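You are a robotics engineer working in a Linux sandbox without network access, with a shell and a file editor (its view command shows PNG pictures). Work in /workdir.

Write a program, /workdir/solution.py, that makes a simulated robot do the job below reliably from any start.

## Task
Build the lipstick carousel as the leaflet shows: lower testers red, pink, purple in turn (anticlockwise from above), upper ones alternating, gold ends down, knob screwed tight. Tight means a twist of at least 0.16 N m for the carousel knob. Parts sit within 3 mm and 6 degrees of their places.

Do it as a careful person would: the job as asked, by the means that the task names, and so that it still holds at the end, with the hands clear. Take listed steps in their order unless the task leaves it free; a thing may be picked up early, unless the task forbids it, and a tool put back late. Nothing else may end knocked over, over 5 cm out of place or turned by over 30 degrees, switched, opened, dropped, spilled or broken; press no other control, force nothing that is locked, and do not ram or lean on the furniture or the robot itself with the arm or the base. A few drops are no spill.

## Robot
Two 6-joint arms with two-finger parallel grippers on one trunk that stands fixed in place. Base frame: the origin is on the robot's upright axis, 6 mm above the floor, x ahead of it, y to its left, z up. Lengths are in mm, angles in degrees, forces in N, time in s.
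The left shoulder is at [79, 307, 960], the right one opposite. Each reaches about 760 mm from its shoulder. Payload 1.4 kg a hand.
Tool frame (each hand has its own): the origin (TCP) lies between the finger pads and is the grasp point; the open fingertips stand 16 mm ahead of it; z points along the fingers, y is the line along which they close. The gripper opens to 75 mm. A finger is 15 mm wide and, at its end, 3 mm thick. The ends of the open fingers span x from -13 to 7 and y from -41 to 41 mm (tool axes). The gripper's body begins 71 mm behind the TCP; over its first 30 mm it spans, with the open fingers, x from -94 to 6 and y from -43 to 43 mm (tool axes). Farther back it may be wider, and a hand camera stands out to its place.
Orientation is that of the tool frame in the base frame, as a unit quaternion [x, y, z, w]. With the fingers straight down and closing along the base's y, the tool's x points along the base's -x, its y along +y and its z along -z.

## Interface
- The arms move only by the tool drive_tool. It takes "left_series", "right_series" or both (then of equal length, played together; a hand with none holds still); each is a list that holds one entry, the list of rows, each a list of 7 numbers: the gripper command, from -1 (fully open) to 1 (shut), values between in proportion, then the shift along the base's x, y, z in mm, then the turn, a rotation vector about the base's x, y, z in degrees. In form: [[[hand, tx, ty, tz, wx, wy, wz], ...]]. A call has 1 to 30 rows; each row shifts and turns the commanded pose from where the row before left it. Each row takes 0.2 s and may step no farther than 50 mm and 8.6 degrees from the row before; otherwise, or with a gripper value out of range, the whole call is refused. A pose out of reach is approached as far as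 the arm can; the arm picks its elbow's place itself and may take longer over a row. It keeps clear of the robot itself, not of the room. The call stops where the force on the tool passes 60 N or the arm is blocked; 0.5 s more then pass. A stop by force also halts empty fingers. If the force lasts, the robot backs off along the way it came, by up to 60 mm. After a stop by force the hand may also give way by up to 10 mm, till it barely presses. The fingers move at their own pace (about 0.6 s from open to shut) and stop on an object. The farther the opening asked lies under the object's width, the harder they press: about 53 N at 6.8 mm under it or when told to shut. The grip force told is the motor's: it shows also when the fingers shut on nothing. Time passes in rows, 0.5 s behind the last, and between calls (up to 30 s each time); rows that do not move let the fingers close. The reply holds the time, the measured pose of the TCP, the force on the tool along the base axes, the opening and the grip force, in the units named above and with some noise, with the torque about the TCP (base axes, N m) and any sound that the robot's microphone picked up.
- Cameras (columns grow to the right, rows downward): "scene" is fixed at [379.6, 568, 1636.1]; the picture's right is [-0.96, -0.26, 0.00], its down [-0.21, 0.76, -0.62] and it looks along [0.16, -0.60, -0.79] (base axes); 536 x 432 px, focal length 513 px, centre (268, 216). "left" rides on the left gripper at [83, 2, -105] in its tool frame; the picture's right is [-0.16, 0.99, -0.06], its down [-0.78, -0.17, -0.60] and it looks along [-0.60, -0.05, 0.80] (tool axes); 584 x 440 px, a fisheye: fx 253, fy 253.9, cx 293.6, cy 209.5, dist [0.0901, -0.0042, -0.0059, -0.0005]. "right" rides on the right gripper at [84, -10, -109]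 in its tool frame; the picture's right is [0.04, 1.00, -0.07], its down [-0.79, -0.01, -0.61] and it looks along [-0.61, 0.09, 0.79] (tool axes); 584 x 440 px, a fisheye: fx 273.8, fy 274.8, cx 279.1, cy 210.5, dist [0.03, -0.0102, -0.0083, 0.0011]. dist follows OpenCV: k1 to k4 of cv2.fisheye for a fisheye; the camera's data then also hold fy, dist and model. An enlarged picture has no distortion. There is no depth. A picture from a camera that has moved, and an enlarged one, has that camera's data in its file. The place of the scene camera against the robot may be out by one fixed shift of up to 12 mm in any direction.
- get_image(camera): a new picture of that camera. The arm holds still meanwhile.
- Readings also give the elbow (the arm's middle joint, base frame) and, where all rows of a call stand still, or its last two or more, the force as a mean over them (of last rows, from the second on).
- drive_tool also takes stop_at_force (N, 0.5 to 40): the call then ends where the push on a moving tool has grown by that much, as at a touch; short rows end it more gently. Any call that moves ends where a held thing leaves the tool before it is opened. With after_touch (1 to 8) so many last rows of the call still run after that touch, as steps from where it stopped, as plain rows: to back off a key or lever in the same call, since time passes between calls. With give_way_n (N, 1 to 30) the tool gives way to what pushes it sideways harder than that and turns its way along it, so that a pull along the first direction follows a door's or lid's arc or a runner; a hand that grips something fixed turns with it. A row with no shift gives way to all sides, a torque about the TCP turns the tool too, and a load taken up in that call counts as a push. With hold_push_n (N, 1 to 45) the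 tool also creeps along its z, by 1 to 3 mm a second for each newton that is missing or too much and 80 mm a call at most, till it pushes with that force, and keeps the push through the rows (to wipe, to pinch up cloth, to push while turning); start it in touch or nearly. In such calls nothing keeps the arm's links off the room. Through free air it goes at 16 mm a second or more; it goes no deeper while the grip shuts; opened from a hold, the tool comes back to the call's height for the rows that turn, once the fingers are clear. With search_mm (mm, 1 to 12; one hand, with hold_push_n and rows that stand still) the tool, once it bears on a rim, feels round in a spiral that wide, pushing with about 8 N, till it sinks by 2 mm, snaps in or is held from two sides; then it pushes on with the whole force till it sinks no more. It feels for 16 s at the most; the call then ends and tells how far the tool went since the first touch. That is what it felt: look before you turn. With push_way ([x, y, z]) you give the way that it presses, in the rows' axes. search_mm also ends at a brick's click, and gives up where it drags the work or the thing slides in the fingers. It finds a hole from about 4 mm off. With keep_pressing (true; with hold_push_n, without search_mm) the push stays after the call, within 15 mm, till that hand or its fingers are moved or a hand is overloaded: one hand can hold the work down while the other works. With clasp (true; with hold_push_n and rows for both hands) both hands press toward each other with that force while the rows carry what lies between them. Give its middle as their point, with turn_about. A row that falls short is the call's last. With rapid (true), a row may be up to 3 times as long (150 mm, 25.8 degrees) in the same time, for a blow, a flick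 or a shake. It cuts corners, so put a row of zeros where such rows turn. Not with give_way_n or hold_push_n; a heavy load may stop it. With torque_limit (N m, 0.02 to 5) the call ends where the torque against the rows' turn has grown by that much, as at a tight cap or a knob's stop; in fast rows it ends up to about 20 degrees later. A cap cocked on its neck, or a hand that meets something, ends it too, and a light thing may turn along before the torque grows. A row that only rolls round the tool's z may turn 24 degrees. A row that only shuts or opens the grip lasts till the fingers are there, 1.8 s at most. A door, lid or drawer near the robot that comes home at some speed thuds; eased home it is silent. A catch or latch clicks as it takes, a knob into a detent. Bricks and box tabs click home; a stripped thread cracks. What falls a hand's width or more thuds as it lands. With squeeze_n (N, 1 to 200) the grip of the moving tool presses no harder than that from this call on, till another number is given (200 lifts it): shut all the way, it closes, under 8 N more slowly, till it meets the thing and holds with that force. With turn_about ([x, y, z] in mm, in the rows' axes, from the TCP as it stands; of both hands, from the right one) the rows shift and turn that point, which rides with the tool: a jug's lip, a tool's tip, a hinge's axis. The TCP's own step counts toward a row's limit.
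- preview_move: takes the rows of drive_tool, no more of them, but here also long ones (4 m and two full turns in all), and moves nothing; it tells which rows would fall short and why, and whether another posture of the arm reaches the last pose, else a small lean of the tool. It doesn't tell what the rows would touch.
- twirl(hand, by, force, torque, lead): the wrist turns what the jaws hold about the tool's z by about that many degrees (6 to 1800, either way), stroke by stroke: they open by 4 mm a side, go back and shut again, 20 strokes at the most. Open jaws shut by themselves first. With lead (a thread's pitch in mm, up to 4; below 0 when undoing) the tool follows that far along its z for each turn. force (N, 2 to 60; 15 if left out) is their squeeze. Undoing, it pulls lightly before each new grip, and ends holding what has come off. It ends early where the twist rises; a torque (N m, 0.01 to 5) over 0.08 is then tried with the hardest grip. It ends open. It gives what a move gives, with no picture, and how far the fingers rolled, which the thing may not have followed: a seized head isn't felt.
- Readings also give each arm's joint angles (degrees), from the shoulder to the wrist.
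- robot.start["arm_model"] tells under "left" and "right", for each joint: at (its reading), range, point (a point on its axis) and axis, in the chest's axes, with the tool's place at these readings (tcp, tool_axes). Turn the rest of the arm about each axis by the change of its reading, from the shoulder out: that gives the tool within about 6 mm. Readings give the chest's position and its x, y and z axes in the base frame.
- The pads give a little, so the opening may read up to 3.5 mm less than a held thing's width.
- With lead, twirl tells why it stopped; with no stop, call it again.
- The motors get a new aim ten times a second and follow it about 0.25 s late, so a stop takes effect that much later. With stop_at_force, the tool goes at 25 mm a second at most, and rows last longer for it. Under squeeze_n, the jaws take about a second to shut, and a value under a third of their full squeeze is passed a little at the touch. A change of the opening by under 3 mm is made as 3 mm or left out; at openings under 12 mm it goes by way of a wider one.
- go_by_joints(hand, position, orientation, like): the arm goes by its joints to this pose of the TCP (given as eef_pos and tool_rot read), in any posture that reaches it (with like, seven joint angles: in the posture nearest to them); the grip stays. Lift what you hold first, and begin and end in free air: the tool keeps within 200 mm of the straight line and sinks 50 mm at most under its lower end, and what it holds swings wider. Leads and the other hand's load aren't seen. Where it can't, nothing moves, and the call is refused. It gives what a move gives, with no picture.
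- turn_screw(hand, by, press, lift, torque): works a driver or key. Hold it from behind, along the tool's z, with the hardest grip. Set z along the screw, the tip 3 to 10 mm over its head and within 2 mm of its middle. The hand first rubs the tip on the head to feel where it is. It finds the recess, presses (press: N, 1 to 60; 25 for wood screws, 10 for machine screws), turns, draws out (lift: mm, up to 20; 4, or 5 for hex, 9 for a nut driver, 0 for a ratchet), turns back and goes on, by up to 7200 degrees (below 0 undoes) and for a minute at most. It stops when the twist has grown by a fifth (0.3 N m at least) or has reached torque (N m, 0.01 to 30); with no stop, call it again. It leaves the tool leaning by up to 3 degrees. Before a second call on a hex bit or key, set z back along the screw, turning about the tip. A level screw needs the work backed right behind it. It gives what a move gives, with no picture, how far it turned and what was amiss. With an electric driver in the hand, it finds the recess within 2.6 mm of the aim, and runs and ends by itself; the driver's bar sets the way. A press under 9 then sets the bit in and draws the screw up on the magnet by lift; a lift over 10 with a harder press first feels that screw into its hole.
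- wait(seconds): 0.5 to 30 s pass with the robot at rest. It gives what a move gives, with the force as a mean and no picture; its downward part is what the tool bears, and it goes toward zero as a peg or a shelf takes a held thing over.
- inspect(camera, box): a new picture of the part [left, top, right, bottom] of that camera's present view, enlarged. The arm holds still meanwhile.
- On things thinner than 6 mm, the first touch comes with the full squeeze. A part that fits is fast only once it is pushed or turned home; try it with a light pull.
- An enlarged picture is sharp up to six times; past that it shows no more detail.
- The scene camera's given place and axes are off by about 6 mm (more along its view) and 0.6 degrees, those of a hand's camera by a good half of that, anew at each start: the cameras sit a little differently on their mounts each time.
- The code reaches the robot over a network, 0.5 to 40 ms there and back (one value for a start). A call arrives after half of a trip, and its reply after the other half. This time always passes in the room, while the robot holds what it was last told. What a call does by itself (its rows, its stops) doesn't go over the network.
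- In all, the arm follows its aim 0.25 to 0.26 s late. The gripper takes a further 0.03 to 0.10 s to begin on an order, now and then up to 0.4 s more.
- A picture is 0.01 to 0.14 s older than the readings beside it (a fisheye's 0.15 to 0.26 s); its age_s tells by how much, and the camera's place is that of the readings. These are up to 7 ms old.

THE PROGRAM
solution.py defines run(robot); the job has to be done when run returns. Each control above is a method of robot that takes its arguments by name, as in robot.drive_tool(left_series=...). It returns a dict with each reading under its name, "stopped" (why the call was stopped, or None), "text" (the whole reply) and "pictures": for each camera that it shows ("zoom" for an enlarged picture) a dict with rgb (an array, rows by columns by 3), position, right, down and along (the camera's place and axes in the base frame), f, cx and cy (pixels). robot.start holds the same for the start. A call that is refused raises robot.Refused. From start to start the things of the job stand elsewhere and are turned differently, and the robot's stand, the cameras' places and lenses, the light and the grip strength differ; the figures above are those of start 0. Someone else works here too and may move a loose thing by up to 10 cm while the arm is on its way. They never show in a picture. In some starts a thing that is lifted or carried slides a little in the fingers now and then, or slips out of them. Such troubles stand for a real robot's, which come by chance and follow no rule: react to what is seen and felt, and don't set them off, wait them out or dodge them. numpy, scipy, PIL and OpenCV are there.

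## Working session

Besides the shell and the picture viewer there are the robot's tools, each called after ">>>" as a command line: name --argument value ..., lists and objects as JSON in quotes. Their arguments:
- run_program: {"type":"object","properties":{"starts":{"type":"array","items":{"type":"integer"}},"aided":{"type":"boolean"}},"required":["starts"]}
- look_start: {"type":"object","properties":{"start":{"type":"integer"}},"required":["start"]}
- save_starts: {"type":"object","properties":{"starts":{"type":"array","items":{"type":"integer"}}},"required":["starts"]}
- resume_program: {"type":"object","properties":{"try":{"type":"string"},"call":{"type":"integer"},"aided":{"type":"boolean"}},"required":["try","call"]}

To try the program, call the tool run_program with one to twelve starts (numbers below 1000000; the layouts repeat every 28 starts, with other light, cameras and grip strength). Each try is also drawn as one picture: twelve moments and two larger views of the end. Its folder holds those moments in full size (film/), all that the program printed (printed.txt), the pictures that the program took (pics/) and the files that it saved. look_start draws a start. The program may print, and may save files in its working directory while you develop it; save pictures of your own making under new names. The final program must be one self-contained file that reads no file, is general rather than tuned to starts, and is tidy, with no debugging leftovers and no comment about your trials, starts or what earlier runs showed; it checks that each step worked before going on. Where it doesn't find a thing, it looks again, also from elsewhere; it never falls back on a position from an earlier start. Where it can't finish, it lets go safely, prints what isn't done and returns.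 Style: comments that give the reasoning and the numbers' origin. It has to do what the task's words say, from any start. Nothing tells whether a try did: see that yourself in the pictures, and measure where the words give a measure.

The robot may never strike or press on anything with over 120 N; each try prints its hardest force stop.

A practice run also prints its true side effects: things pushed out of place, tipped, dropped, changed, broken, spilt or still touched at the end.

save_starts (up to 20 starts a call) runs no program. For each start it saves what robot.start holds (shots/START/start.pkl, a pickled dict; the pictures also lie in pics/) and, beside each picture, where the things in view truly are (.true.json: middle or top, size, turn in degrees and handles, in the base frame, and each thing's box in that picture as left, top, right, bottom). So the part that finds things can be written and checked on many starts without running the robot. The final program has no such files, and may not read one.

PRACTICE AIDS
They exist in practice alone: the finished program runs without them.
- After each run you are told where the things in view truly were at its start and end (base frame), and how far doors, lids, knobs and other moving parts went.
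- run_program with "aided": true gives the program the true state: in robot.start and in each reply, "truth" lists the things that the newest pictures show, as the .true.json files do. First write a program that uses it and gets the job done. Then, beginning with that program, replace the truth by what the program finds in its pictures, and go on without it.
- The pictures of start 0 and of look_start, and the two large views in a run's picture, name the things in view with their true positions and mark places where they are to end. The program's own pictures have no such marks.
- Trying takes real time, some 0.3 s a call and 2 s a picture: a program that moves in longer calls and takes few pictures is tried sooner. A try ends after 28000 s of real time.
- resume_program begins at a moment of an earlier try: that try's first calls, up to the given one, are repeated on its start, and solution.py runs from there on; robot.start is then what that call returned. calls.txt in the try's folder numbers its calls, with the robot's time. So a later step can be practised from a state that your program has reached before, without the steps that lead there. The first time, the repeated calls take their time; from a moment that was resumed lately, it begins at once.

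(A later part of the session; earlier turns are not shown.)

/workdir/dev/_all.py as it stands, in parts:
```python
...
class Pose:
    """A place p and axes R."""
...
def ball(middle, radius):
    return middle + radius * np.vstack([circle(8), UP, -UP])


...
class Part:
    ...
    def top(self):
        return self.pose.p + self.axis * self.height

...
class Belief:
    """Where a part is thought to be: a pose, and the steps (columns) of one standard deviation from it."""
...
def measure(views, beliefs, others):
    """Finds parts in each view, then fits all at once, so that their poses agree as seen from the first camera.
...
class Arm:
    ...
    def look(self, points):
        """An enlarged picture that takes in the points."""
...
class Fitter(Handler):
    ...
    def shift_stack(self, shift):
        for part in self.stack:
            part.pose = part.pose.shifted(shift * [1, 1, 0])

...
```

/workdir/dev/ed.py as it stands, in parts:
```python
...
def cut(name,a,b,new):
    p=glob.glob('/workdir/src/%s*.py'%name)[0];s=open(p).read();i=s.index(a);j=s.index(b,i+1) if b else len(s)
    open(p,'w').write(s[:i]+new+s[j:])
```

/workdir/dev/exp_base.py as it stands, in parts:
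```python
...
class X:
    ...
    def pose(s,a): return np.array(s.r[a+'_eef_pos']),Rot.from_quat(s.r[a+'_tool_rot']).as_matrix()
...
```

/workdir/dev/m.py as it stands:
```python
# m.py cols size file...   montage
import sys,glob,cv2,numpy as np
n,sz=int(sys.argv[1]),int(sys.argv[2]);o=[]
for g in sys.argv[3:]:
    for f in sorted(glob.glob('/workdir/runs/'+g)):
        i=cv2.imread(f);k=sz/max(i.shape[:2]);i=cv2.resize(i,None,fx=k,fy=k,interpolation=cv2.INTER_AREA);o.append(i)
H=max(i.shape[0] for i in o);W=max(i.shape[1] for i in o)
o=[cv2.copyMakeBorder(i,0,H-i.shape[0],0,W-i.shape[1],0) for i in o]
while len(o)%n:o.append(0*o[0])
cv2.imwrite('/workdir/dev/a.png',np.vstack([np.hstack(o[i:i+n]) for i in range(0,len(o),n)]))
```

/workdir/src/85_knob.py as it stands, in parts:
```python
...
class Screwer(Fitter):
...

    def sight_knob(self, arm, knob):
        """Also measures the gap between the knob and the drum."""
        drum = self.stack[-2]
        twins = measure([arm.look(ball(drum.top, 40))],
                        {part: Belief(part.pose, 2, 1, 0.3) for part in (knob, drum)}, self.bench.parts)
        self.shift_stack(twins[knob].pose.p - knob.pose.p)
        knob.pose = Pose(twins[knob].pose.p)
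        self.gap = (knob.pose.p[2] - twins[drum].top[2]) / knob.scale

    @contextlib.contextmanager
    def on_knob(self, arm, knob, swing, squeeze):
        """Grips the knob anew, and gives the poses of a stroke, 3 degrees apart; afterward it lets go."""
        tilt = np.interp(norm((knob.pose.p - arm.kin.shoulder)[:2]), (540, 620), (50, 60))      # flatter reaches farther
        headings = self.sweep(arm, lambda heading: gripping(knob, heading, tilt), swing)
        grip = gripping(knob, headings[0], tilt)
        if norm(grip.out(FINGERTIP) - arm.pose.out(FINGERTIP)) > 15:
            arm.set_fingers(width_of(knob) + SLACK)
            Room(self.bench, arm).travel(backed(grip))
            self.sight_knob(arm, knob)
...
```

```bash
cd /workdir && cat src/40_arm.py; ls runs | tail -20; grep -E " X |STOP|pressed|Lost|pin miss|STROKE" runs/033*/log.txt | tail -40
```

```text
# --------------------------------------------------------------------------
# Driving an arm by its true pose
# --------------------------------------------------------------------------

# How far (degrees) each joint's command has to lead before friction lets it go, as the
# readings show it; a little on the low side, so that corrections do not overshoot.
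FRICTION_LEAD = np.array([0.12, 0.42, 0.2, 0.22, 0.15, 0.15])
# How far each joint gives under a load, in degrees per N m, from the lag that goes with the read force.
GIVE = np.array([0.72, 0.75, 0.77, 6.5, 6.3, 5.7])
FIRST_JOINT = np.eye(6)[0]
BALL = 42.0     # balls of this radius cover the arm's links


class Stopped(Trouble):
    """The robot broke off a move."""


class Arm:
    def __init__(self, robot, side):
        self.robot, self.side = robot, side
        self.sign = 1 if side == "left" else -1
        self.kin = Kinematics(robot.start, side)
        self.lens = robot.start["pictures"][side]
        self.given_mount = self.kin.tool.inverse() @ camera_pose(self.lens)
        self.seen_mount = self.given_mount
        self.shape = HandShape(self.given_mount)
        self.gains = np.ones(3)
        self.other = None
        self.reading = Reading(self.kin.zero, 0.0, FULL_OPENING)
        self.command, self.grip = self.kin.tool, -1.0
        self.held, self.hold = None, None       # the part in the fingers, and its pose in the tool frame
        self.read(robot.start)

    def read(self, reply):
        """The joints are told to 0.1 degrees only; the TCP's place, told to 0.1 mm, refines them."""
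        joints = np.array(reply[self.side + "_joint angles"], float)[JOINTS]
        tool, jacobian = self.kin.jacobian(joints)
        J = jacobian[:3]
        joints += np.linalg.solve(J.T @ J + 10 * np.eye(6), J.T @ (reply[self.side + "_eef_pos"] - tool.p))
        swing = (joints[0] - self.reading.joints[0]) / max(self.kin.errors[PLAY], 0.02)
        self.reading = Reading(joints, np.clip(self.reading.play + swing, -1, 1), reply[self.side + "_opening"])
        self.force, self.torque = np.array(reply[self.side + "_ft_force"]), np.array(reply[self.side + "_torque"])
        self.refresh()

    def refresh(self):
        self.pose = self.kin.truth(self.reading)
        if self.held:
            self.held.pose = self.pose @ self.hold

    @property
    def opening(self):
        return self.reading.opening

    @property
    def posture(self):
        """The joints' readings, less the play that the first one has taken up."""
        return self.reading.joints - FIRST_JOINT * self.kin.errors[PLAY] * self.reading.play

    def posture_for(self, pose):
        """The elbow-up posture for a pose, and how far it falls short."""
        return self.kin.inverse(pose, np.array([bearing(pose.p - self.kin.shoulder), 35, 60, 25, 90, 0]))

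    def balls(self, posture):
        """The middles of balls that cover the forearm and the wrist, and of such as cover the hand."""
        tool, points, axes = self.kin.forward(posture + self.kin.slips(posture, self.kin.errors))
        links = np.vstack([np.linspace(points[2], points[3], 9), (points[3] + points[4]) / 2,
                           points[4] + np.outer([0, 40, 80], axes[4])])
        hand = np.vstack([box((-65, -20), (-22, 22), (-65, -20))[[0, 2, 4, 5, 6, 7]], box((-45, 15, 75), [0], [-115])])
        return tool, links, tool.out(hand)

    def mount(self, errors=None):
        errors = self.kin.errors if errors is None else errors
        return self.seen_mount.turned(errors[MOUNT][3:], 5 * UP).shifted(errors[MOUNT][:3])

    @property
    def camera(self):
        return self.pose @ self.mount()

    def hand(self):
        return HandAt(self.shape, self.pose, self.opening)

    def fisheye(self, points):
        """Where points show in the camera's whole picture."""
        lens, local = self.lens, self.camera.into(points)
        angle = np.arctan2(norm(local[:, :2]), local[:, 2]).clip(0, 1.3)
        angle = angle * (1 + sum(k * angle ** (2 * i + 2) for i, k in enumerate(lens["dist"])))
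        return unit(local[:, :2]) * angle[:, None] * [lens["f"], lens["fy"]] + [lens["cx"], lens["cy"]]

    def look(self, points):
        """An enlarged picture that takes in the points."""
        pixels = self.fisheye(np.asarray(points, float))
        size = np.array(self.lens["rgb"].shape[1::-1])
        # Under a sixth of the width there is no more detail; over 400 pixels the rim is stretched too far.
        half = np.clip(np.ptp(pixels, axis=0).max() / 2 + 20, size[0] / 12, 200)
        middle = np.clip((pixels.min(axis=0) + pixels.max(axis=0)) / 2, half, size - half)
        frame = [int(v) for v in np.r_[middle - half, middle + half]]
        picture = self.robot.inspect(camera=self.side, box=frame)["pictures"]["zoom"]
        view = View(picture, self.camera, self.gains, [self.hand(), self.other.hand()])
        view.arm, view.reading = self, self.reading
        return view

    def drive(self, commands, **options):
        """Sends the arm through commanded poses, one a row."""
        rows = []
        for command in between([self.command, *commands], 49.0, 8.5):
            rows.append([self.grip, *map(float, np.round(command.minus(self.command), 4))])
            self.command = command
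        for first in range(0, len(rows), 30):
            try:
                reply = self.robot.drive_tool(**{self.side + "_series": [rows[first:first + 30]]}, **options)
            except self.robot.Refused as refusal:
                raise Unfinished(f"the robot refused a move: {refusal}") from refusal
            other, resting_at = self.other, self.other.reading.joints
            other.read(reply)
            self.read(reply)
            if reply["stopped"]:        # both hands are now commanded to where they were read at the stop
                note("STOP", self.side, reply["stopped"], self.pose, self.force)  #D
                self.command, other.command = self.kin.forward(self.reading.joints)[0], other.kin.forward(resting_at)[0]
                raise Stopped(f"the {self.side} arm stopped: {reply['stopped']}")

    def move(self, postures, free=True, **options):
        """Goes through postures, one a row, leading each joint by its friction and the first by its play."""
        joints, play, half_play = self.reading.joints, self.reading.play, self.kin.errors[PLAY]
        commands, way = [], np.zeros(6)
        for posture in postures:
            wanted = posture[0] - (joints[0] - half_play * play)
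            if abs(wanted) > 0.02:      # for less than 0.2 mm, crossing the play is not worth it
                play = np.sign(wanted)
            goal = posture + FIRST_JOINT * half_play * play
            way, joints = np.clip(way + (goal - joints) / 0.04, -1, 1), goal
            commands.append(self.kin.forward(joints + way * FRICTION_LEAD)[0])
        # The last row stands still, so that the next picture (0.25 s old) shows the arm at rest.
        commands = [self.command, *commands, commands[-1]]
        try:
            self.drive(commands[1:], **options)
            miss = joints - self.reading.joints
            note('  move', self.side, len(postures), self.pose, 'miss', miss, 'F', self.force, 'op', self.opening)  #D
            if free and norm(self.force) > 20 and np.abs(miss).max() > 3:       # more than friction and sag make
                raise Stopped(f"the {self.side} arm met something")
        except Stopped as stop:
            if free and "left the tool" not in str(stop):       # back the way it came
                here = self.kin.forward(self.reading.joints)[0]
                self.drive(commands[np.argmin([norm(command.p - here.p) for command in commands])::-1])
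            raise
        if free:
            # What is missed in free air is sag under a load, or a command that the robot has changed;
            # up to 0.25 degrees it is mostly chance.
            chance = 0.75 * np.clip(miss, -0.5, 0.5)
            self.command = self.kin.forward(self.reading.joints + chance + way * FRICTION_LEAD)[0]

    def follow(self, poses, pace=12.0, **options):
        """Goes straight from one true pose to the next, by that many mm a row."""
        postures = [self.posture]
        for pose in between([self.pose, *poses], pace, min(7.0, pace / 2)):
            postures.append(self.kin.inverse(pose, postures[-1])[0])
        self.move(postures[1:], **options)

    def nudge(self, point, shift, **options):
        """Shifts a point of the tool by a few mm.

        Each joint that moves comes to rest a little at random, so only the shoulder and two
        wrist joints move; the others are commanded to where they stick.
        """
        _, points, axes = self.kin.forward(self.kin.true_joints(self.reading, self.kin.errors))
        moving = [1, 3, 4]
        slopes = np.radians(np.cross(axes[moving], point - points[moving])).T
        shifts = np.linspace(0, shift, int(norm(shift) / 3) + 2)[1:]
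        steps = np.zeros((len(shifts), 6))
        steps[:, moving] = np.linalg.solve(slopes.T @ slopes + 0.1 * np.eye(3), slopes.T @ shifts.T).T
        self.move(self.posture + steps, **options)

    def bear(self, poses, forces, **options):
        """Goes through true poses, one a row, and pushes straight down with these forces.

        A command that merely lies lower would make the soft wrist skid forward, so each
        joint is led by what it gives under its own share of the load.
        """
        posture, commands = self.posture, []
        for pose, force in zip(poses, forces):
            posture = self.kin.inverse(pose, posture)[0]
            levers = np.degrees(self.kin.jacobian(posture + self.kin.slips(posture, self.kin.errors))[1][2]) / 1000
            lead = -GIVE * levers * force
            room = np.abs(np.where(lead < 0, *self.kin.limits.T) - posture) - 1.5
            commands.append(posture + lead / max(1.0, np.max(np.abs(lead) / np.maximum(room, 0.1))))
        self.move(commands, free=False, **options)

    def set_fingers(self, opening, **options):
        self.grip = float(np.clip(1 - 2 * opening / FULL_OPENING, -1, 1))
        self.drive([self.command], **options)

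    def open_wide(self):
        if self.grip > -1:
            self.set_fingers(FULL_OPENING)

    def take(self, part):
        self.held, self.hold = part, self.pose.inverse() @ part.pose


def camera_pose(picture):
    return Pose(picture["position"], turn(turn_of(np.c_[picture["right"], picture["down"], picture["along"]])))


def between(poses, shift, angle):
    """Poses along straight legs, no farther apart than that; the first is left out."""
    steps = []
    for a, b in zip(poses, poses[1:]):
        gap = b.minus(a)
        count = int(max(norm(gap[:3]) / shift, norm(gap[3:]) / angle)) + 1
        steps += [a.plus(gap * (i + 1) / count) for i in range(count)]
    return steps


027_start70
027_start75
027_start78
027_start80
027_start81
027_start82
027_start83
028_start103
028_start106
028_start108
028_start109
028_start110
028_start111
028_start97
028_start98
029_start111
030_start111
031_start111
032_start111
033_start111
835:  pin miss [27.54 -0.35 -13.84]
841: STROKE 2.73 200 ((568.00 -10.00 832.00) -173.00 0 rel 105.00)
842:  pin miss [12.95 -2.27 -2.07]
844:  pin miss [-0.42 -0.31 -3.40]
848: STOP right stopped in row 3 (right hand): the torque grew by the amount asked; the commanded pose is now the measured one <[563.3 -22.  940.4] h54.5 t56.4> [-0.80 0.30 -0.60]
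851: X 0.23 8 True h 54.0 [-1.30 -1.20 0.60] 0.05 L [502.88 0.86 750.25] [0.20 1.10 0.50] ((569.00 -13.00 832.00) -179.00 0 rel 105.00)
863: STROKE 1.96 200 ((569.00 -13.00 832.00) -179.00 0 rel 105.00)
864:  pin miss [-0.47 -3.47 2.04]
866:  pin miss [-0.01 -2.18 -1.61]
870:  pressed [-0.50 -3.20 18.90] [-0.20 1.90 18.50] 0.09
873: X 0.23 8 False h 37.7 [-1.10 -1.00 0.20] 0.04 L [506.13 -1.04 753.53] [0.80 -0.80 -0.80] ((570.00 -24.00 832.00) 161.00 0 rel 104.00)
881: STROKE 2.04 200 ((570.00 -24.00 832.00) 161.00 0 rel 104.00)
882:  pin miss [-3.78 -13.52 -0.81]
884:  pin miss [-0.09 -0.56 -4.04]
888: STOP right stopped in row 5 (right hand): the torque grew by the amount asked; the commanded pose is now the measured one <[565.3 -33.6 940.6] h46.9 t53.5> [0.40 0.00 -0.20]
891: X 0.23 8 True h 47.3 [-2.80 -1.50 -0.20] -0.05 L [503.32 -12.97 750.83] [-0.50 0.10 0.20] ((571.00 -27.00 832.00) 155.00 0 rel 105.00)
    raise Lost(part)
<run_path>.Lost: the drum is not seen where it should be
```

```bash
cd /workdir && cat dev/t42.py; python dev/t42.py 033_start111 2>&1 | tail -62; sed -n '/^86[0-9]/p;/^87[0-3]/p' runs/033_start111/log.txt | cut -c1-220
```

```text
from lib import *
for run in sys.argv[1:]:
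    st,L=load(run);print(run)
    for i,(n,k,r) in enumerate(L):
        if 'torque_limit' in k:
            s='left' if 'left_series' in k else 'right';p=L[i-1][2];g=L[i-2][2]
            print(i+1,s,'grip',g[s+'_torque'],'ramp',p[s+'_torque'],'end',r[s+'_torque'],r[s+'_ft_force'],'gf',r[s+'_grasp_force'],r[s+'_opening'],(r['stopped'] or '')[:18])
033_start111
20 right grip [0.04, -0.05, -0.02] ramp [0.15, 0.03, 0.04] end [0.09, 0.15, -0.03] [-0.8, 0.3, -0.6] gf 49.8 26.7 stopped in row 3 (
42 right grip [0.15, 0.11, 0.12] ramp [0.21, 0.18, 0.19] end [0.15, -0.08, 0.28] [-0.5, -3.2, 18.9] gf 49.8 26.5 
60 right grip [0.06, 0.05, -0.02] ramp [0.18, 0.0, 0.02] end [0.11, 0.15, -0.02] [0.4, 0.0, -0.2] gf 50.2 26.2 stopped in row 5 (
860:    find knob 0.80 0.79 0.87 0.82
860:    find drum 0.82 0.73 0.58 0.74
860:    meas ((knob [-0.18 -0.65 0.44 -0.00 -0.02 0.00]) (drum [0.37 -0.37 0.83 -0.27 -0.11 -0.00])) (0.85 0.73) [-0.00 0.00 -0.00 0.00 0.00 0.00]
860:  grip miss [0.27 -0.90 3.71]
861:   move right 2 <[565.6 -21.6 943.7] h58.7 t54.6> miss [-0.04 0.22 -0.17 0.40 0.09 0.01] F [-0.10 0.20 -0.20] op 41.70
862:    find knob 0.77 0.86 0.87 0.82
862:    find drum 0.76 0.72 0.54 0.70
862:    meas ((knob [0.22 -0.07 -0.04 0.09 -0.09 0.00]) (drum [0.38 0.80 0.55 -0.10 -0.10 -0.00])) (0.90 0.71) [-0.00 -0.00 -0.00 -0.00 0.00 0.00]
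862:  grip miss [-0.75 0.03 -2.29]
863:  gripped 26.50 27.55
863: STROKE 1.96 200 ((569.00 -13.00 832.00) -179.00 0 rel 105.00)
864:    find large plate 0.69 0.86 0.95 0.79
864:    meas ((large plate [1.09 1.58 -0.98 0.04 0.14 -5.29])) (0.86) [-0.00 -0.00 0.00 0.00 -0.00 -0.00]
864:  pin miss [-0.47 -3.47 2.04]
865:   move left 2 <[502.5  -0.8 751.2] h82.1 t0.4> miss [0.07 -0.16 -0.08 0.11 -0.29 -0.02] F [0.10 1.10 -0.30] op 0.00
866:    find large plate 0.68 0.87 0.95 0.79
866:    meas ((large plate [1.17 1.23 -0.37 -0.11 0.10 -0.72])) (0.85) [-0.00 -0.00 0.00 0.00 -0.00 -0.00]
866:  pin miss [-0.01 -2.18 -1.61]
867:   move left 2 <[503.9  -3.9 751.5] h82.2 t0.2> miss [-0.10 0.17 0.28 -0.29 -0.36 -0.00] F [-1.00 0.50 0.30] op 0.00
868:   move left 7 <[497.7  -0.4 739.6] h79.9 t2.3> miss [0.10 6.46 3.64 23.80 -1.78 -4.06] F [-1.20 0.60 18.30] op 0.00
869:   move right 7 <[561.1 -25.3 933.9] h58.2 t53.1> miss [0.04 7.47 4.18 16.94 4.16 -0.00] F [2.60 0.90 18.20] op 26.50
870:   move right 7 <[557.5 -30.7 933.5] h38.0 t51.5> miss [0.62 7.61 5.22 17.06 1.33 1.39] F [-0.50 -3.20 18.90] op 26.50
870:  pressed [-0.50 -3.20 18.90] [-0.20 1.90 18.50] 0.09
871:   move right 7 <[562.6 -27.7 943.4] h37.7 t53.6> miss [0.71 0.48 -0.18 -1.25 0.22 0.89] F [-0.90 -2.60 1.10] op 26.50
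872:   move left 7 <[506.1  -1.  753.5] h83.8 t-0.4> miss [0.16 0.04 -0.04 0.31 -0.90 -0.50] F [0.80 -0.80 -0.80] op 0.00
873: X 0.23 8 False h 37.7 [-1.10 -1.00 0.20] 0.04 L [506.13 -1.04 753.53] [0.80 -0.80 -0.80] ((570.00 -24.00 832.00) 161.00 0 rel 104.00)
```

```bash
cd /workdir && cat src/30_vision.py
```

```text
# --------------------------------------------------------------------------
# Seeing: pictures, outline matching and the adjustment of poses
# --------------------------------------------------------------------------

# Hue, its tolerance, and the ranges of saturation and of brightness (the counter has 1)
# of each paint, as read off pictures balanced on the grey counter.
PAINTS = {"maroon": (338, 18, (0.35, 1.1), (0.1, 1.1)), "cream": (45, 30, (0.07, 0.4), (0.45, 2.5)),
          "gold": (40, 11, (0.5, 1.1), (0.2, 2.5)), "red": (351, 9, (0.65, 1.1), (0.5, 2.5)),
          "pink": (320, 14, (0.3, 0.68), (0.7, 2.5)), "purple": (264, 22, (0.4, 1.1), (0.3, 2.5)),
          "orange": (19, 9, (0.55, 1.1), (0.7, 2.5)), "brown": (8, 18, (0.3, 0.8), (0.12, 0.7)),
          "steel": (0, 400, (-0.1, 0.16), (0.15, 3.0)), "black": (0, 400, (-0.1, 0.45), (-0.1, 0.55))}
# The caps' usual hue, saturation and logarithm of brightness, and how much these vary with the light.
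CAP_SHADES = {"red": (-4, 0.74, -0.3), "pink": (-26, 0.51, -0.1), "purple": (-95, 0.62, -0.4),
              "orange": (18, 0.78, -0.05), "brown": (12, 0.53, -1.05)}
SHADE_SPREAD = (5.0, 0.08, 0.25)
CAP_COLOURS = tuple(CAP_SHADES)

# What is left of a camera's pose error after calibration; the play of the first joint is most of it.
VIEW_SPREAD = np.array([0.8, 0.8, 0.5, 0.08, 0.08, 0.1])
# Scores of a find: a well matched outline passes the first in a close picture and the second
# in a wide one; chance matches stay under the last.
SURE, GOOD, FAIR, LIKELY = 0.8, 0.7, 0.55, 0.42


def suits(shades, paint):
    """How well shades (hue, saturation, brightness) suit a paint, from 0 to 1."""
    hue, width, (s0, s1), (v0, v1) = PAINTS[paint]
    h, s, v = (np.float32(shades[..., k]) for k in range(3))
    return (np.clip(2 - np.abs(wrap(h - hue)) / width, 0, 1) * np.clip(1 + np.minimum(s - s0, s1 - s) / 0.06, 0, 1)
            * np.clip(1 + np.minimum(v - v0, v1 - v) / 0.15, 0, 1))


class View:
    """An enlarged (pinhole) picture and the pose of its camera.  Its maps are kept short, as a tour has 18 of them."""

    def __init__(self, picture, pose, gains, hands=()):
        self.rgb, self.f = picture["rgb"], picture["f"]
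        self.centre = np.array([picture["cx"], picture["cy"]]) - 0.5     # pixel middles count from 0
        self.size = np.array(self.rgb.shape[1::-1])
        self.expected = self.pose = pose
        self.gains, self.hands, self.spread = gains, list(hands), VIEW_SPREAD
        self.arm = self.reading = None
        smooth = cv2.GaussianBlur(self.rgb.astype(np.float32), (0, 0), 0.8)
        dx, dy = cv2.Sobel(smooth, -1, 1, 0, scale=0.125), cv2.Sobel(smooth, -1, 0, 1, scale=0.125)
        self.slopes = np.int16(128 * dx), np.int16(128 * dy)
        # Slopes count against the root of the brightness: that evens out the grain, and lets
        # dark parts stand out from the dark fingers.
        self.boost = np.float16(0.5 / np.sqrt(cv2.GaussianBlur(smooth, (0, 0), 2.0) + 4))
        dx, dy = dx * self.boost, dy * self.boost
        xx, yy, xy = (cv2.GaussianBlur(cv2.transform(a * b, np.ones((1, 3))), (0, 0), 1.0)
                      for a, b in ((dx, dx), (dy, dy), (dx, dy)))
        self.grain = float(np.sqrt(np.percentile((xx + yy)[::4, ::4], 30)))
        # The direction of the edge at each pixel, as a doubled angle: clutter averages to zero in it.
        self.field = np.float16(np.dstack([xx - yy, 2 * xy]) / (xx + yy + 0.05 ** 2 + (1.5 * self.grain) ** 2)[..., None])
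        self._shades = None

    def project(self, points):
        local = self.pose.into(points)
        return self.centre + self.f * local[..., :2] / np.maximum(local[..., 2:], 1e-3)

    def rays(self, pixels):
        flat = (np.asarray(pixels, float) - self.centre) / self.f
        return unit(np.concatenate([flat, np.ones_like(flat[..., :1])], axis=-1)) @ self.pose.R.T

    def on_level(self, pixels, z):
        rays = self.rays(pixels)
        return self.pose.p + rays * ((z - self.pose.p[2]) / np.minimum(rays[..., 2:], -1e-3))

    def covers(self, pixels, border=4):
        return np.all((pixels > border) & (pixels < self.size - 1 - border), axis=-1)

    def pick(self, image, pixels):
        index = np.clip(np.rint(pixels), 0, self.size - 1).astype(np.int32)
        return np.float32(image[index[..., 1], index[..., 0]])

    def shades(self):
        """Hue, saturation and brightness, all relative to the picture's grey things, and the look of steel."""
        if self._shades is None:
            rgb = cv2.GaussianBlur(self.rgb.astype(np.float32), (0, 0), 0.9) * self.gains.astype(np.float32)
            hsv = cv2.cvtColor(rgb + 1, cv2.COLOR_RGB2HSV)
            sample = hsv[::6, ::6].reshape(-1, 3)
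            grey = sample[(sample[:, 1] < 0.2) & (sample[:, 2] > 60), 2]
            hsv[..., 2] /= np.median(grey) if len(grey) > 100 else 140
            # Steel has the counter's grey, but mirrors light and shade.
            sheen = cv2.GaussianBlur(np.abs(cv2.Laplacian(hsv[..., 2], -1)), (0, 0), 2.5)
            steel = cv2.GaussianBlur(suits(hsv, "steel"), (0, 0), 2) * np.clip(sheen / 0.02 - 0.7, 0, 1)
            self._shades = np.float16(np.dstack([hsv, steel]))
        return self._shades

    def paint(self, name, pixels):
        shades = self.pick(self.shades(), pixels)
        if name == "cap":       # of whatever colour
            return np.max([suits(shades, colour) for colour in CAP_COLOURS], axis=0)
        return shades[..., 3] if name == "steel" else suits(shades, name)

    def sees(self, points, others, part=None):
        """Which points lie in the picture and are hidden neither by a hand nor by a part."""
        seen = self.covers(self.project(points))
        if part is not None:
            seen &= ~part.hides(points, self.pose.p, -0.3)
        sights = unit(points - self.pose.p)
        for thing in [*self.hands, *others]:
            way = thing.middle - self.pose.p
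            near = seen & (way @ way - (sights @ way) ** 2 < (thing.reach + 1) ** 2)
            if thing is not part and near.any():
                seen[near] = ~thing.hides(points[near], self.pose.p, 0.6)
        return seen


class Sighting:
    """The outline points of a part that a view should show, and where it does show them."""

    def __init__(self, view, part, others=()):
        self.view, self.part = view, part
        self.others = [other for other in others if other is not part]
        self.trace()

    def trace(self):
        view, part = self.view, self.part
        self.pixel = max(view.pose.into(part.middle)[2], 60.0) / view.f
        points, tangents, normals, ids = part.shape.outline(part.pose.into(view.pose.p) / part.scale, self.pixel)
        seen = view.sees(part.pose.out(part.scale * points + 0.3 * normals), self.others, part)
        seen &= (points[:, 2] > part.sunk) | (part.sunk < 0)
        self.points, self.tangents, self.ids = points[seen], tangents[seen], ids[seen]
        self.found, self.strength = np.zeros((len(self.points), 2)), np.zeros(len(self.points))

    def places(self):
        return self.part.pose.out(self.part.scale * self.points)

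    def lines(self):
        """The points in the picture, and the outline's direction there."""
        places = self.places()
        pixels = self.view.project(places)
        return pixels, unit(self.view.project(places + 0.1 * self.tangents @ self.part.pose.R.T) - pixels)

    def match(self, reach):
        """Finds the strongest edge near each point, across the outline, to a fraction of a pixel."""
        if len(self.points) == 0:
            self.across = np.zeros((0, 2))
            return
        reach *= max(1.0, self.tolerance / 0.7)
        pixels, along = self.lines()
        self.across = along[:, ::-1] * [1, -1]
        steps = np.arange(-reach - 0.5, reach + 0.6, 0.5)
        slope = 0.0
        for shift in (-1.5, 0.0, 1.5):
            at = ((pixels + shift * along)[:, None] + steps[:, None] * self.across[:, None]).astype(np.float32)
            slope = slope + sum(cv2.remap(image, at, None, cv2.INTER_LINEAR) * self.across[:, None, k:k + 1]
                                for k, image in enumerate(self.view.slopes)) / (3 * 128)
        slope = norm(slope * self.view.pick(self.view.boost, pixels)[:, None])
        before, middle, after = slope[:, :-2], slope[:, 1:-1], slope[:, 2:]
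        floor = 0.03 + 1.2 * self.view.grain
        worth = np.where((middle >= before) & (middle > after) & (middle > floor), middle / (middle + 3 * floor), 0)
        best = np.argmax(worth * np.exp(-0.5 * (steps[1:-1] / (0.7 * reach)) ** 2), axis=1)
        row = np.arange(len(best))
        a, b, c = before[row, best], middle[row, best], after[row, best]
        offset = steps[best + 1] + 0.25 * np.clip((a - c) / np.minimum(a - 2 * b + c, -1e-9), -1, 1)
        self.found, self.strength = pixels + offset[:, None] * self.across, worth[row, best]

    def misses(self):
        return np.sum((self.view.project(self.places()) - self.found) * self.across, axis=1)

    @property
    def tolerance(self):
        """In pixels: the picture's own blur, and 0.1 mm for the facets and the error of the profiles."""
        return np.hypot(0.4, 0.1 / self.pixel)

    def share(self):
        """The share of the outline that lies on an edge of the picture."""
        if len(self.points) < 8:
            return 0.0
        return float(np.mean((self.strength > 0) & (np.abs(self.misses()) < 1.8 * self.tolerance)))

    def equations(self, slack):
        """Weighted misses, and their slopes for the part's pose, the camera's pose and the scale."""
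        view, places = self.view, self.places()
        local = view.pose.into(places)
        slope = np.c_[self.across, -np.sum(self.across * local[:, :2], axis=1) / local[:, 2]]
        slope = (slope * view.f / local[:, 2:]) @ view.pose.R.T
        misses = self.misses()
        # Neighbouring points err alike, so a whole outline counts as 40 points at the most.
        weights = np.sqrt(self.strength * min(1.0, 40 / max(len(misses), 1))
                          / (1 + (misses / (slack * self.tolerance)) ** 2) ** 2) / self.tolerance
        slope = slope * weights[:, None]
        arm = places - self.part.pose.p
        return (misses * weights, np.c_[slope, np.radians(np.cross(arm, slope))],
                -np.c_[slope, np.radians(np.cross(places - view.pose.p, slope))],
                np.sum(slope * arm, axis=1) / self.part.scale)

    def painted(self):
        """For each paint, some points of the part that the view should show in it."""
        part, shape = self.part, self.part.shape
        points = part.cloud()
        facing = np.sum((shape.skin_normals @ part.pose.R.T) * unit(self.view.pose.p - points), axis=1) > 0.25
        facing &= (shape.skin[:, 2] > part.sunk) | (part.sunk < 0)
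        groups = {}
        for paint in sorted(set(shape.skin_paints) - {""}):
            chosen = thinned(points[facing & (shape.skin_paints == paint)], 40)
            chosen = thinned(chosen[self.view.sees(chosen, self.others, part)], 16)
            if len(chosen) > 2:
                groups[(part.colour or paint) if paint == "cap" else paint] = chosen
        return groups

    def scorer(self, most=90):
        """A function that rates steps (rows of shift and turn) away from the part's pose, by edges and by paint."""
        view, origin = self.view, self.part.pose.p
        chosen = thinned(np.arange(len(self.points)), most)
        along = self.lines()[1][chosen]
        wanted = np.c_[along[:, 1] ** 2 - along[:, 0] ** 2, -2 * along[:, 0] * along[:, 1]].astype(np.float32)
        groups = self.painted()
        points = np.vstack([self.places()[chosen], *groups.values()]) - origin

        def rate(steps):
            if len(chosen) < 8:
                return np.zeros(len(steps)), np.zeros(len(steps))
            moved = points
            if np.any(steps[:, 3:]):
                moved = points @ Rotation.from_rotvec(-steps[:, 3:], degrees=True).as_matrix()
            pixels = view.project(moved + (origin + steps[:, :3])[:, None])
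            inside = view.covers(pixels, 0)
            first = len(chosen)
            edges = (np.sum(view.pick(view.field, pixels[:, :first]) * wanted, axis=2) * inside[:, :first]).mean(axis=1)
            paints = np.full(len(steps), 0.0 if groups else 0.7)
            for paint, group in groups.items():
                span = slice(first, first + len(group))
                paints += (view.paint(paint, pixels[:, span]) * inside[:, span]).mean(axis=1) / len(groups)
                first += len(group)
            return edges, paints
        return rate


def thinned(items, most):
    return items[np.linspace(0, len(items) - 1, most).astype(int)] if len(items) > most else items


class Belief:
    """Where a part is thought to be: a pose, and the steps (columns) of one standard deviation from it."""

    def __init__(self, pose, aside, up, lean=0.0, spin=0.0, pivot=None):
        self.pose = pose
        self.steps = np.diag([aside, aside, up, 0, 0, 0]).astype(float)
        self.steps[3:, 3:] = pose.R * np.maximum([lean, lean, spin], 1e-3)
        if pivot is not None:       # a held part swings about the pads, not about its underside
            self.steps[:3, 3:] = np.radians(np.cross(self.steps[3:, 3:].T, pose.p - pivot)).T
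        # What stands can only have been pushed aside; what is held may also have slid and swung.
        self.free = np.arange(6) < (2 if pivot is None else 5)

    @property
    def inverse(self):
        return np.linalg.inv(self.steps)

    def about(self, pose, times=1.0):
        other = copy.copy(self)
        other.pose, other.steps = pose, self.steps * times ** self.free
        return other

    def widened(self, shifts):
        wide = copy.copy(self)
        wide.steps = np.linalg.cholesky(self.steps @ self.steps.T + np.diag(np.r_[shifts, 0, 0, 0] ** 2))
        return wide


def resting(part, doubt):
    """A belief about a loose part; the testers have some play in their rack, and what has fallen may lie askew."""
    if part.fallen:
        return Belief(part.pose, 1.5 * doubt, doubt, 2.5 * doubt, spin_of(part, 2 * doubt), part.badge)
    upright = Pose(part.pose.p, turn(turn_onto(part.axis, UP)) @ part.pose.R)
    return Belief(upright, 2 * doubt, min(0.5 * doubt, 0.8), 1.5 / doubt if part.colour else 0.2, spin_of(part, 1.5 * doubt))


def adjust(sightings, beliefs, slack=1.5, fixed=()):
    """Least squares for the poses of the parts and cameras; gives the parts' joint covariance."""
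    views = list({id(s.view): s.view for s in sightings}.values())
    things = [*beliefs, *views]
    spans = {id(thing): slice(6 * i, 6 * i + 6) for i, thing in enumerate(things)}
    for _ in range(2):
        H, g = np.zeros((6 * len(things),) * 2), np.zeros(6 * len(things))
        for thing in things:
            if thing in beliefs:
                root, off = beliefs[thing].inverse, thing.pose.minus(beliefs[thing].pose)
            else:
                root, off = np.diag((1e3 if thing in fixed else 1) / thing.spread), thing.pose.minus(thing.expected)
            span = spans[id(thing)]
            H[span, span] += root.T @ root
            g[span] += root.T @ root @ off
        for sighting in sightings:
            misses, by_part, by_view, _ = sighting.equations(slack)
            J = np.zeros((len(misses), len(g)))
            J[:, spans[id(sighting.part)]], J[:, spans[id(sighting.view)]] = by_part, by_view
            H += J.T @ J
            g += J.T @ misses
        step = -np.linalg.solve(H, g)
        for thing in things:
            thing.pose = thing.pose.plus(step[spans[id(thing)]])
    return np.linalg.inv(H)[:6 * len(beliefs), :6 * len(beliefs)]


class Find:
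    """A part, sought in one or more views within about 2.5 standard deviations of a belief.

    Random poses are rated and the best ones refined; the outline is then drawn onto the edges.
    self.part is a twin of the part at the pose found; edges, paints and fit rate it from 0 to 1.
    """

    def __init__(self, views, part, belief, others=()):
        self.original, self.part = part, part.at(belief.pose)
        others = [other for other in others if other is not part]
        for view in views:
            view.pose = view.expected
        self.sightings = [s for s in (Sighting(view, self.part, others) for view in views) if len(s.points) >= 10]
        self.edges = self.paints = self.fit = 0.0
        if not self.sightings:
            return
        # The first camera's own doubt is taken as more doubt about the part, so that this view stays put.
        belief = belief.widened(views[0].spread[:3])
        self.part.pose = self.best_pose(belief)
        for reach, slack in ((4, 4.0), (3, 2.5), (2, 1.5)):
            for sighting in self.sightings:
                sighting.trace()
                sighting.match(reach)
            adjust(self.sightings, {self.part: belief}, slack, fixed=views[:1])
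        self.edges, self.paints = self.scorer(200)(np.zeros((1, 6)))[:, 0]
        self.fit = self.mean([sighting.share() for sighting in self.sightings])
        for view in views:
            view.pose = view.expected

    def mean(self, ratings):
        return np.average(ratings, axis=0, weights=[len(sighting.points) + 0.01 for sighting in self.sightings])

    def scorer(self, most):
        scorers = [sighting.scorer(most) for sighting in self.sightings]
        return lambda steps: self.mean([rate(steps) for rate in scorers])

    def best_pose(self, belief):
        rate, dice = self.scorer(40 + 60 // len(self.sightings)), np.random.default_rng(0)
        draws = np.vstack([np.zeros(6), dice.normal(size=(1200, 6)) * dice.uniform(0.3, 1.3, (1200, 1))])
        for width, keep in ((0.35, 24), (0.18, 12), (0.08, 6), (0.03, 3), (0.0, 1)):
            edges, paints = rate(draws @ belief.steps.T)
            best = draws[np.argsort(0.006 * np.sum(draws ** 2, axis=1) - edges - 0.4 * paints)[:keep]]
            draws = np.vstack([best, np.repeat(best, 25, axis=0) + width * dice.normal(size=(25 * keep, 6))])
        return belief.pose.plus(belief.steps @ best[0])

    @property
    def score(self):
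        return (max(self.edges, 0) ** 2 * self.fit * (0.1 + 0.9 * self.paints)) ** 0.25


def seek(view, part, belief, others):
    """The best find in one view; unless it is sure, the part is also sought several times as far."""
    best = Find([view], part, belief, others)
    spins = np.arange(0, 360 / len(part.shape.cups), 10) if len(part.shape.cups) else [0]
    for times, spin in itertools.product((2.5, 5.0), sorted(wrap(np.array(spins), 10 * len(spins)), key=abs)):
        if best.score < (GOOD if spin else SURE):
            start = belief.pose.turned(spin * belief.pose.R[:, 2], belief.pose.p)
            rough = Find([view], part, belief.about(start, times), others).part.pose
            find = Find([view], part, belief.about(rough), others)
            if find.score > best.score + 0.02:
                best = find
    return best


def measure(views, beliefs, others):
    """Finds parts in each view, then fits all at once, so that their poses agree as seen from the first camera.

    Gives, for each part, a twin at its pose.
    """
    twins, sightings = {}, []
    for part, belief in beliefs.items():
        finds = [seek(view, part, belief, others) for view in views]
        best = max(finds, key=lambda find: find.score)
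        for view, find in zip(views, finds):
            if find.score < min(SURE, best.score):      # the better view gives a hint to the other
                find = max(find, Find([view], part, belief.about(best.part.pose), others), key=lambda find: find.score)
            note('   find', part, find.edges, find.fit, find.paints, find.score)  #D
            if find.score > LIKELY:
                find.sightings[0].part = best.part
                sightings += find.sightings
        if best.score < FAIR:
            show('lost %s' % part, views, [s for f in finds for s in f.sightings])  #D
            raise Lost(part)
        twins[part] = best.part
    for slack in (200, 20, 4, 2.5, 1.5):
        for sighting in sightings if slack < 3 else ():
            sighting.trace()
            sighting.match(slack + 0.5)
        adjust(sightings, {twin: beliefs[part] for part, twin in twins.items()}, slack, fixed=views[:1])
    show(' '.join(map(str, beliefs)), views, sightings)  #D
    note('   meas', [(str(p), t.pose.minus(beliefs[p].pose)) for p, t in twins.items()], [s.share() for s in sightings], views[-1].pose.minus(views[-1].expected))  #D
    measure.shares = [s.share() for s in sightings]  #D
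    return twins
```

```bash
cd /workdir && grep -n -B6 TROUBLE runs/028_start108/log.txt | cut -c1-200; tail -32 runs/033_start111/log.txt | grep -E "^[0-9]" | cut -c1-200; ls runs/033_start111 | tail -8; ls runs/028_start108 | grep -i -E "lost|fail" | tail
```

```text
189-79:    find knob 0.88 0.89 1.00 0.91
190-79:    meas ((knob [-0.56 -1.23 -1.68 -0.00 -0.07 -0.00])) (0.88) [0.00 0.00 0.00 -0.00 -0.00 0.00]
191-80:   move right 5 <[ 771.9 -152.1  766.9] h-77.9 t0.2> miss [-0.06 0.09 -0.16 0.43 -0.10 0.03] F [-2.00 -0.20 -0.60] op 0.20
192-81:   move right 23 <[ 717.  -220.9  745.5] h-78.5 t-0.0> miss [-0.11 0.00 0.06 -0.86 -0.49 -0.07] F [0.90 0.50 -0.60] op 0.20
193-82:   move right 7 <[ 726.1 -219.7  781.5] h-78.3 t0.0> miss [-0.10 -0.21 0.12 -0.72 -0.37 -0.06] F [0.30 -1.00 -0.40] op 0.20
194-83:    find knob 0.12 0.16 0.00 0.12
195:83: TROUBLE the knob is not seen where it should be
--
250-137:    find knob 0.88 0.83 0.91 0.88
251-137:    meas ((knob [-1.20 -1.13 -1.19 -0.03 -0.15 0.00])) (0.86) [0.00 0.00 0.00 -0.00 -0.00 0.00]
252-138:   move right 5 <[ 754.2 -168.7  767.1] h-39.3 t32.1> miss [0.09 0.32 -0.54 0.29 0.03 -0.00] F [0.10 0.00 0.20] op 0.20
253-139:   move right 22 <[ 700.9 -237.2  749.7] h-41.8 t29.1> miss [-0.00 -0.12 0.45 -0.62 -0.17 0.09] F [1.00 -0.30 -0.60] op 0.20
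254-140:   move right 7 <[ 709.1 -235.8  782.9] h-39.6 t31.6> miss [0.05 -0.40 0.21 -0.15 0.19 0.08] F [-1.60 -0.90 -0.80] op 0.20
255-141:    find knob 0.16 0.18 0.00 0.15
256:141: TROUBLE the knob is not seen where it should be
896:    find drum 0.58 0.58 0.50 0.57
896:    meas ((knob [0.29 -1.79 1.21 0.02 -0.06 0.00]) (drum [0.36 -2.43 1.01 -0.18 -0.04 0.00])) (0.86 0.58) [-0.00 0.00 -0.00 -0.00 0.00 0.00]
896:  grip miss [-0.07 -1.23 2.51]
897:   move right 1 <[567.2 -35.2 941.5] h57.1 t53.8> miss [0.02 -0.19 0.18 0.01 0.17 0.20] F [0.90 0.50 -1.00] op 41.10
898:    find knob 0.77 0.82 0.85 0.81
898:    find drum 0.54 0.54 0.39 0.52
899:   move left 8 <[464.   -7.2 769.1] h82.7 t-0.1> miss [0.18 -0.27 0.16 0.12 0.17 0.17] F [0.30 -0.40 0.00] op 0.00
899: Traceback (most recent call last):
d_0898_0_lost_drum.jpg
film
film.png
log.txt
pics
printed.txt
rec.pkl
solution.py
d_0083_0_lost_knob.jpg
d_0141_0_lost_knob.jpg
```

```bash
cd /workdir; awk -F: '$1>=74 && $1<=205' runs/028_start108/log.txt | grep -v -E "find |meas " | cut -c1-190 | grep -v " move " | head -50; awk -F: '$1>=76 && $1<=83' runs/028_start108/log.txt | cut -c1-190; python dev/m.py 2 500 'runs/028_start108/d_0083_0_lost_knob.jpg' 'runs/028_start108/d_0141_0_lost_knob.jpg' 'runs/028_start108/d_0079*' 'runs/033_start111/d_0898_0_lost_drum.jpg'
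```

```text
74: CHECKPOINT 134.40
74: plan spacer [681.64 -67.75 733.59] 6.00 right <[676.6 -69.6 785.7] h20.5 t45.0>
74: plan ring [694.39 127.93 734.91] 5.76 left <[689.4 130.  752.4] h-23.2 t45.0>
74: plan small plate [607.99 266.80 733.59] 6.00 left <[602.6 267.1 772.6] h-3.5 t45.0>
74: plan drum [529.26 416.21 733.70] 6.00 left <[524.1 414.9 782.8] h13.9 t45.0>
74: plan knob [777.27 -148.26 733.66] -20.00 None None
74: plan knob [777.27 -148.26 733.66] -20.00 None None
74: drag knob 4.48 (right <[ 771.8 -151.5  767.3] h-78.0 t0.0> [-43.63 -67.06 0.00])
83: TROUBLE the knob is not seen where it should be
83: CHECKPOINT 161.80
84: stack 0.86 0.86 [2.78 -1.60 -0.87 0.10 -0.06 0.00]
132: overview change (0.03 0.07)
132: stack 0.84 0.84 [-1.36 0.76 0.38 0.02 -0.07 -0.00]
132:   candidate large plate [466.58 236.50 751.82] 0.06 0.74 0.74
132:   candidate small plate [608.63 266.59 751.29] 0.05 0.70 0.70
132:   candidate drum [530.22 417.04 757.63] 0.17 0.94 0.94
132:   candidate red tester [463.49 -268.85 771.78] 0.20 0.73 0.73
132:   candidate pink tester [522.59 -247.42 774.71] 0.54 0.78 0.78
132:   candidate purple tester [509.30 -148.48 772.43] 1.05 0.74 0.74
132:   candidate orange tester [538.41 -205.81 771.53] 1.12 0.73 0.73
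132:   candidate brown tester [507.62 -285.92 773.31] 1.43 0.65 0.65
132:   candidate red tester [553.15 -164.76 772.34] 0.61 0.62 0.62
132:   candidate pink tester [494.05 -188.40 772.31] 1.23 0.79 0.79
132:   candidate purple tester [492.89 -327.01 774.36] 0.89 0.83 0.83
132:   candidate orange tester [448.88 -309.84 772.74] 0.33 0.87 0.87
132:   candidate brown tester [478.70 -229.31 771.89] 0.90 0.67 0.67
132:   candidate spacer [682.88 -66.14 757.69] 0.10 0.64 0.64
132:   candidate knob [731.65 -216.15 743.10] 0.00 0.06 0.06
132:   candidate ring [695.30 128.27 739.21] 0.02 0.54 0.54
132:   candidate knob [761.56 -166.96 744.48] 0.01 0.72 0.72
132: again knob ([761.56 -166.96 744.48] [-0.00 0.00 1.00] None)
132: plan spacer [682.90 -66.10 732.42] 6.00 right <[679.  -69.9 784.6] h44.6 t45.0>
132: plan ring [695.30 128.26 734.66] 5.04 left <[690.4 130.4 752.1] h-23.1 t45.0>
132: plan small plate [608.64 266.60 733.10] 6.00 left <[603.6 264.7 772.1] h20.5 t45.0>
132: plan drum [530.26 416.98 734.38] 6.00 left <[526.  413.8 783.5] h38.0 t45.0>
132: plan knob [761.56 -166.96 733.36] -20.00 None None
132: plan knob [761.56 -166.96 733.36] -20.00 None None
132: drag knob 5.20 (right <[ 756.  -168.6  767.5] h-39.4 t32.1> [-45.03 -66.12 0.00])
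141: TROUBLE the knob is not seen where it should be
141: CHECKPOINT 257.00
142: stack 0.84 0.84 [0.81 -1.06 -1.09 0.09 -0.03 0.00]
189: overview change (0.03 0.02)
189: stack 0.83 0.83 [-0.85 1.66 1.36 0.09 -0.06 -0.00]
189:   candidate large plate [466.38 236.17 751.62] 0.04 0.74 0.74
189:   candidate small plate [608.57 266.21 750.92] 0.04 0.70 0.70
189:   candidate drum [529.15 417.02 757.02] 0.19 0.94 0.94
189:   candidate red tester [462.49 -268.98 772.04] 0.62 0.71 0.71
189:   candidate pink tester [521.93 -247.78 774.94] 0.40 0.82 0.82
189:   candidate purple tester [509.17 -148.01 772.66] 1.12 0.76 0.76
189:   candidate orange tester [537.94 -205.93 771.64] 0.76 0.76 0.76
78:   move right 27 <[ 773.1 -151.9  789.9] h-77.9 t0.2> miss [0.05 0.14 -0.14 0.59 -0.01 0.09] F [4.20 -0.10 -1.70] op 0.20
79:    find knob 0.88 0.89 1.00 0.91
79:    meas ((knob [-0.56 -1.23 -1.68 -0.00 -0.07 -0.00])) (0.88) [0.00 0.00 0.00 -0.00 -0.00 0.00]
80:   move right 5 <[ 771.9 -152.1  766.9] h-77.9 t0.2> miss [-0.06 0.09 -0.16 0.43 -0.10 0.03] F [-2.00 -0.20 -0.60] op 0.20
81:   move right 23 <[ 717.  -220.9  745.5] h-78.5 t-0.0> miss [-0.11 0.00 0.06 -0.86 -0.49 -0.07] F [0.90 0.50 -0.60] op 0.20
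82:   move right 7 <[ 726.1 -219.7  781.5] h-78.3 t0.0> miss [-0.10 -0.21 0.12 -0.72 -0.37 -0.06] F [0.30 -1.00 -0.40] op 0.20
83:    find knob 0.12 0.16 0.00 0.12
83: TROUBLE the knob is not seen where it should be
83: CHECKPOINT 161.80Traceback (most recent call last):
  File "/workdir/dev/m.py", line 7, in <module>
    H=max(i.shape[0] for i in o);W=max(i.shape[1] for i in o)
ValueError: max() iterable argument is empty
```

View /workdir/dev/a.png

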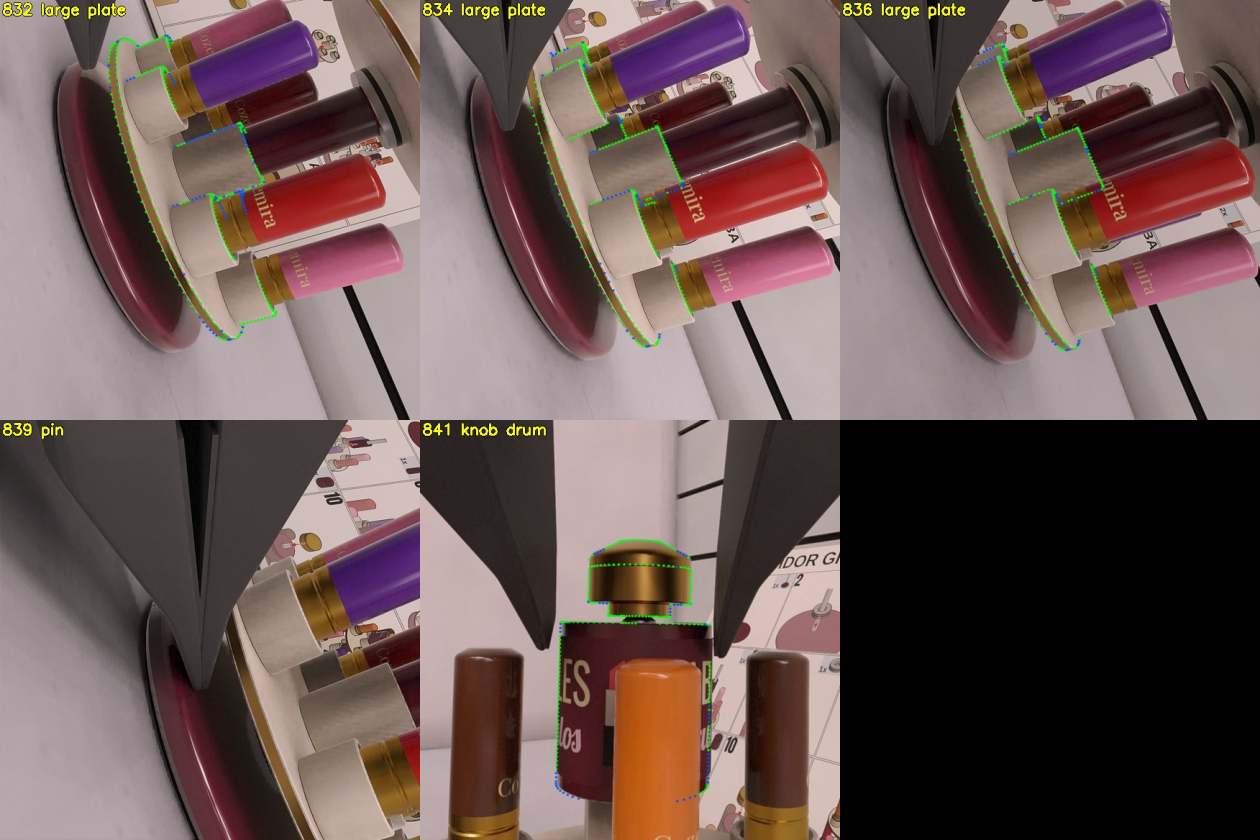

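```bash
cd /workdir && cat dev/m.py dev/ed.py | head -40; cat > /tmp/e.py <<'P'
import sys; sys.path.insert(0,'dev')
from ed import *
cut('85','    def sight_knob(','    @contextlib.contextmanager\n    def on_knob','''    def sight_knob(self, arm, knob):
        """Also measures the gap between the knob and the drum, unless the upper testers hide that."""
        drum = self.stack[-2]
        views, beliefs = [arm.look(ball(drum.top, 40))], {part: Belief(part.pose, 2, 1, 0.3) for part in (knob, drum)}
        try:
            twins = measure(views, beliefs, self.bench.parts)
            self.gap = (twins[knob].pose.p[2] - twins[drum].top[2]) / knob.scale
        except Lost:
            twins = measure(views, {knob: beliefs[knob]}, self.bench.parts)
        self.shift_stack(twins[knob].pose.p - knob.pose.p)
        knob.pose = Pose(twins[knob].pose.p)

''')
P
python /tmp/e.py; sed -n 50,72p src/85_knob.py
```

```text
# m.py cols size file...   montage
import sys,glob,cv2,numpy as np
n,sz=int(sys.argv[1]),int(sys.argv[2]);o=[]
for g in sys.argv[3:]:
    for f in sorted(glob.glob('/workdir/runs/'+g)):
        i=cv2.imread(f);k=sz/max(i.shape[:2]);i=cv2.resize(i,None,fx=k,fy=k,interpolation=cv2.INTER_AREA);o.append(i)
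H=max(i.shape[0] for i in o);W=max(i.shape[1] for i in o)
o=[cv2.copyMakeBorder(i,0,H-i.shape[0],0,W-i.shape[1],0) for i in o]
while len(o)%n:o.append(0*o[0])
cv2.imwrite('/workdir/dev/a.png',np.vstack([np.hstack(o[i:i+n]) for i in range(0,len(o),n)]))
import glob
def sub(name,*pairs):
    p=glob.glob('/workdir/src/%s*.py'%name)[0] if not name.startswith('/') else name
    s=open(p).read()
    for a,b in zip(pairs[::2],pairs[1::2]):
        assert s.count(a)>=1,('missing',a)
        s=s.replace(a,b)
    open(p,'w').write(s)
def cut(name,a,b,new):
    p=glob.glob('/workdir/src/%s*.py'%name)[0];s=open(p).read();i=s.index(a);j=s.index(b,i+1) if b else len(s)
    open(p,'w').write(s[:i]+new+s[j:])
            return False
        arm.bear([pose] * 2, [-1.5, 0])
        arm.held, knob.pose = None, Pose(self.foot.top - 4 * UP)
        self.stack.append(knob)
        arm.set_fingers(width_of(knob) + SLACK)
        return True

    def sight_knob(self, arm, knob):
        """Also measures the gap between the knob and the drum, unless the upper testers hide that."""
        drum = self.stack[-2]
        views, beliefs = [arm.look(ball(drum.top, 40))], {part: Belief(part.pose, 2, 1, 0.3) for part in (knob, drum)}
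        try:
            twins = measure(views, beliefs, self.bench.parts)
            self.gap = (twins[knob].pose.p[2] - twins[drum].top[2]) / knob.scale
        except Lost:
            twins = measure(views, {knob: beliefs[knob]}, self.bench.parts)
        self.shift_stack(twins[knob].pose.p - knob.pose.p)
        knob.pose = Pose(twins[knob].pose.p)

    @contextlib.contextmanager
    def on_knob(self, arm, knob, swing, squeeze):
        """Grips the knob anew, and gives the poses of a stroke, 3 degrees apart; afterward it lets go."""
        tilt = np.interp(norm((knob.pose.p - arm.kin.shoulder)[:2]), (540, 620), (50, 60))      # flatter reaches farther
```

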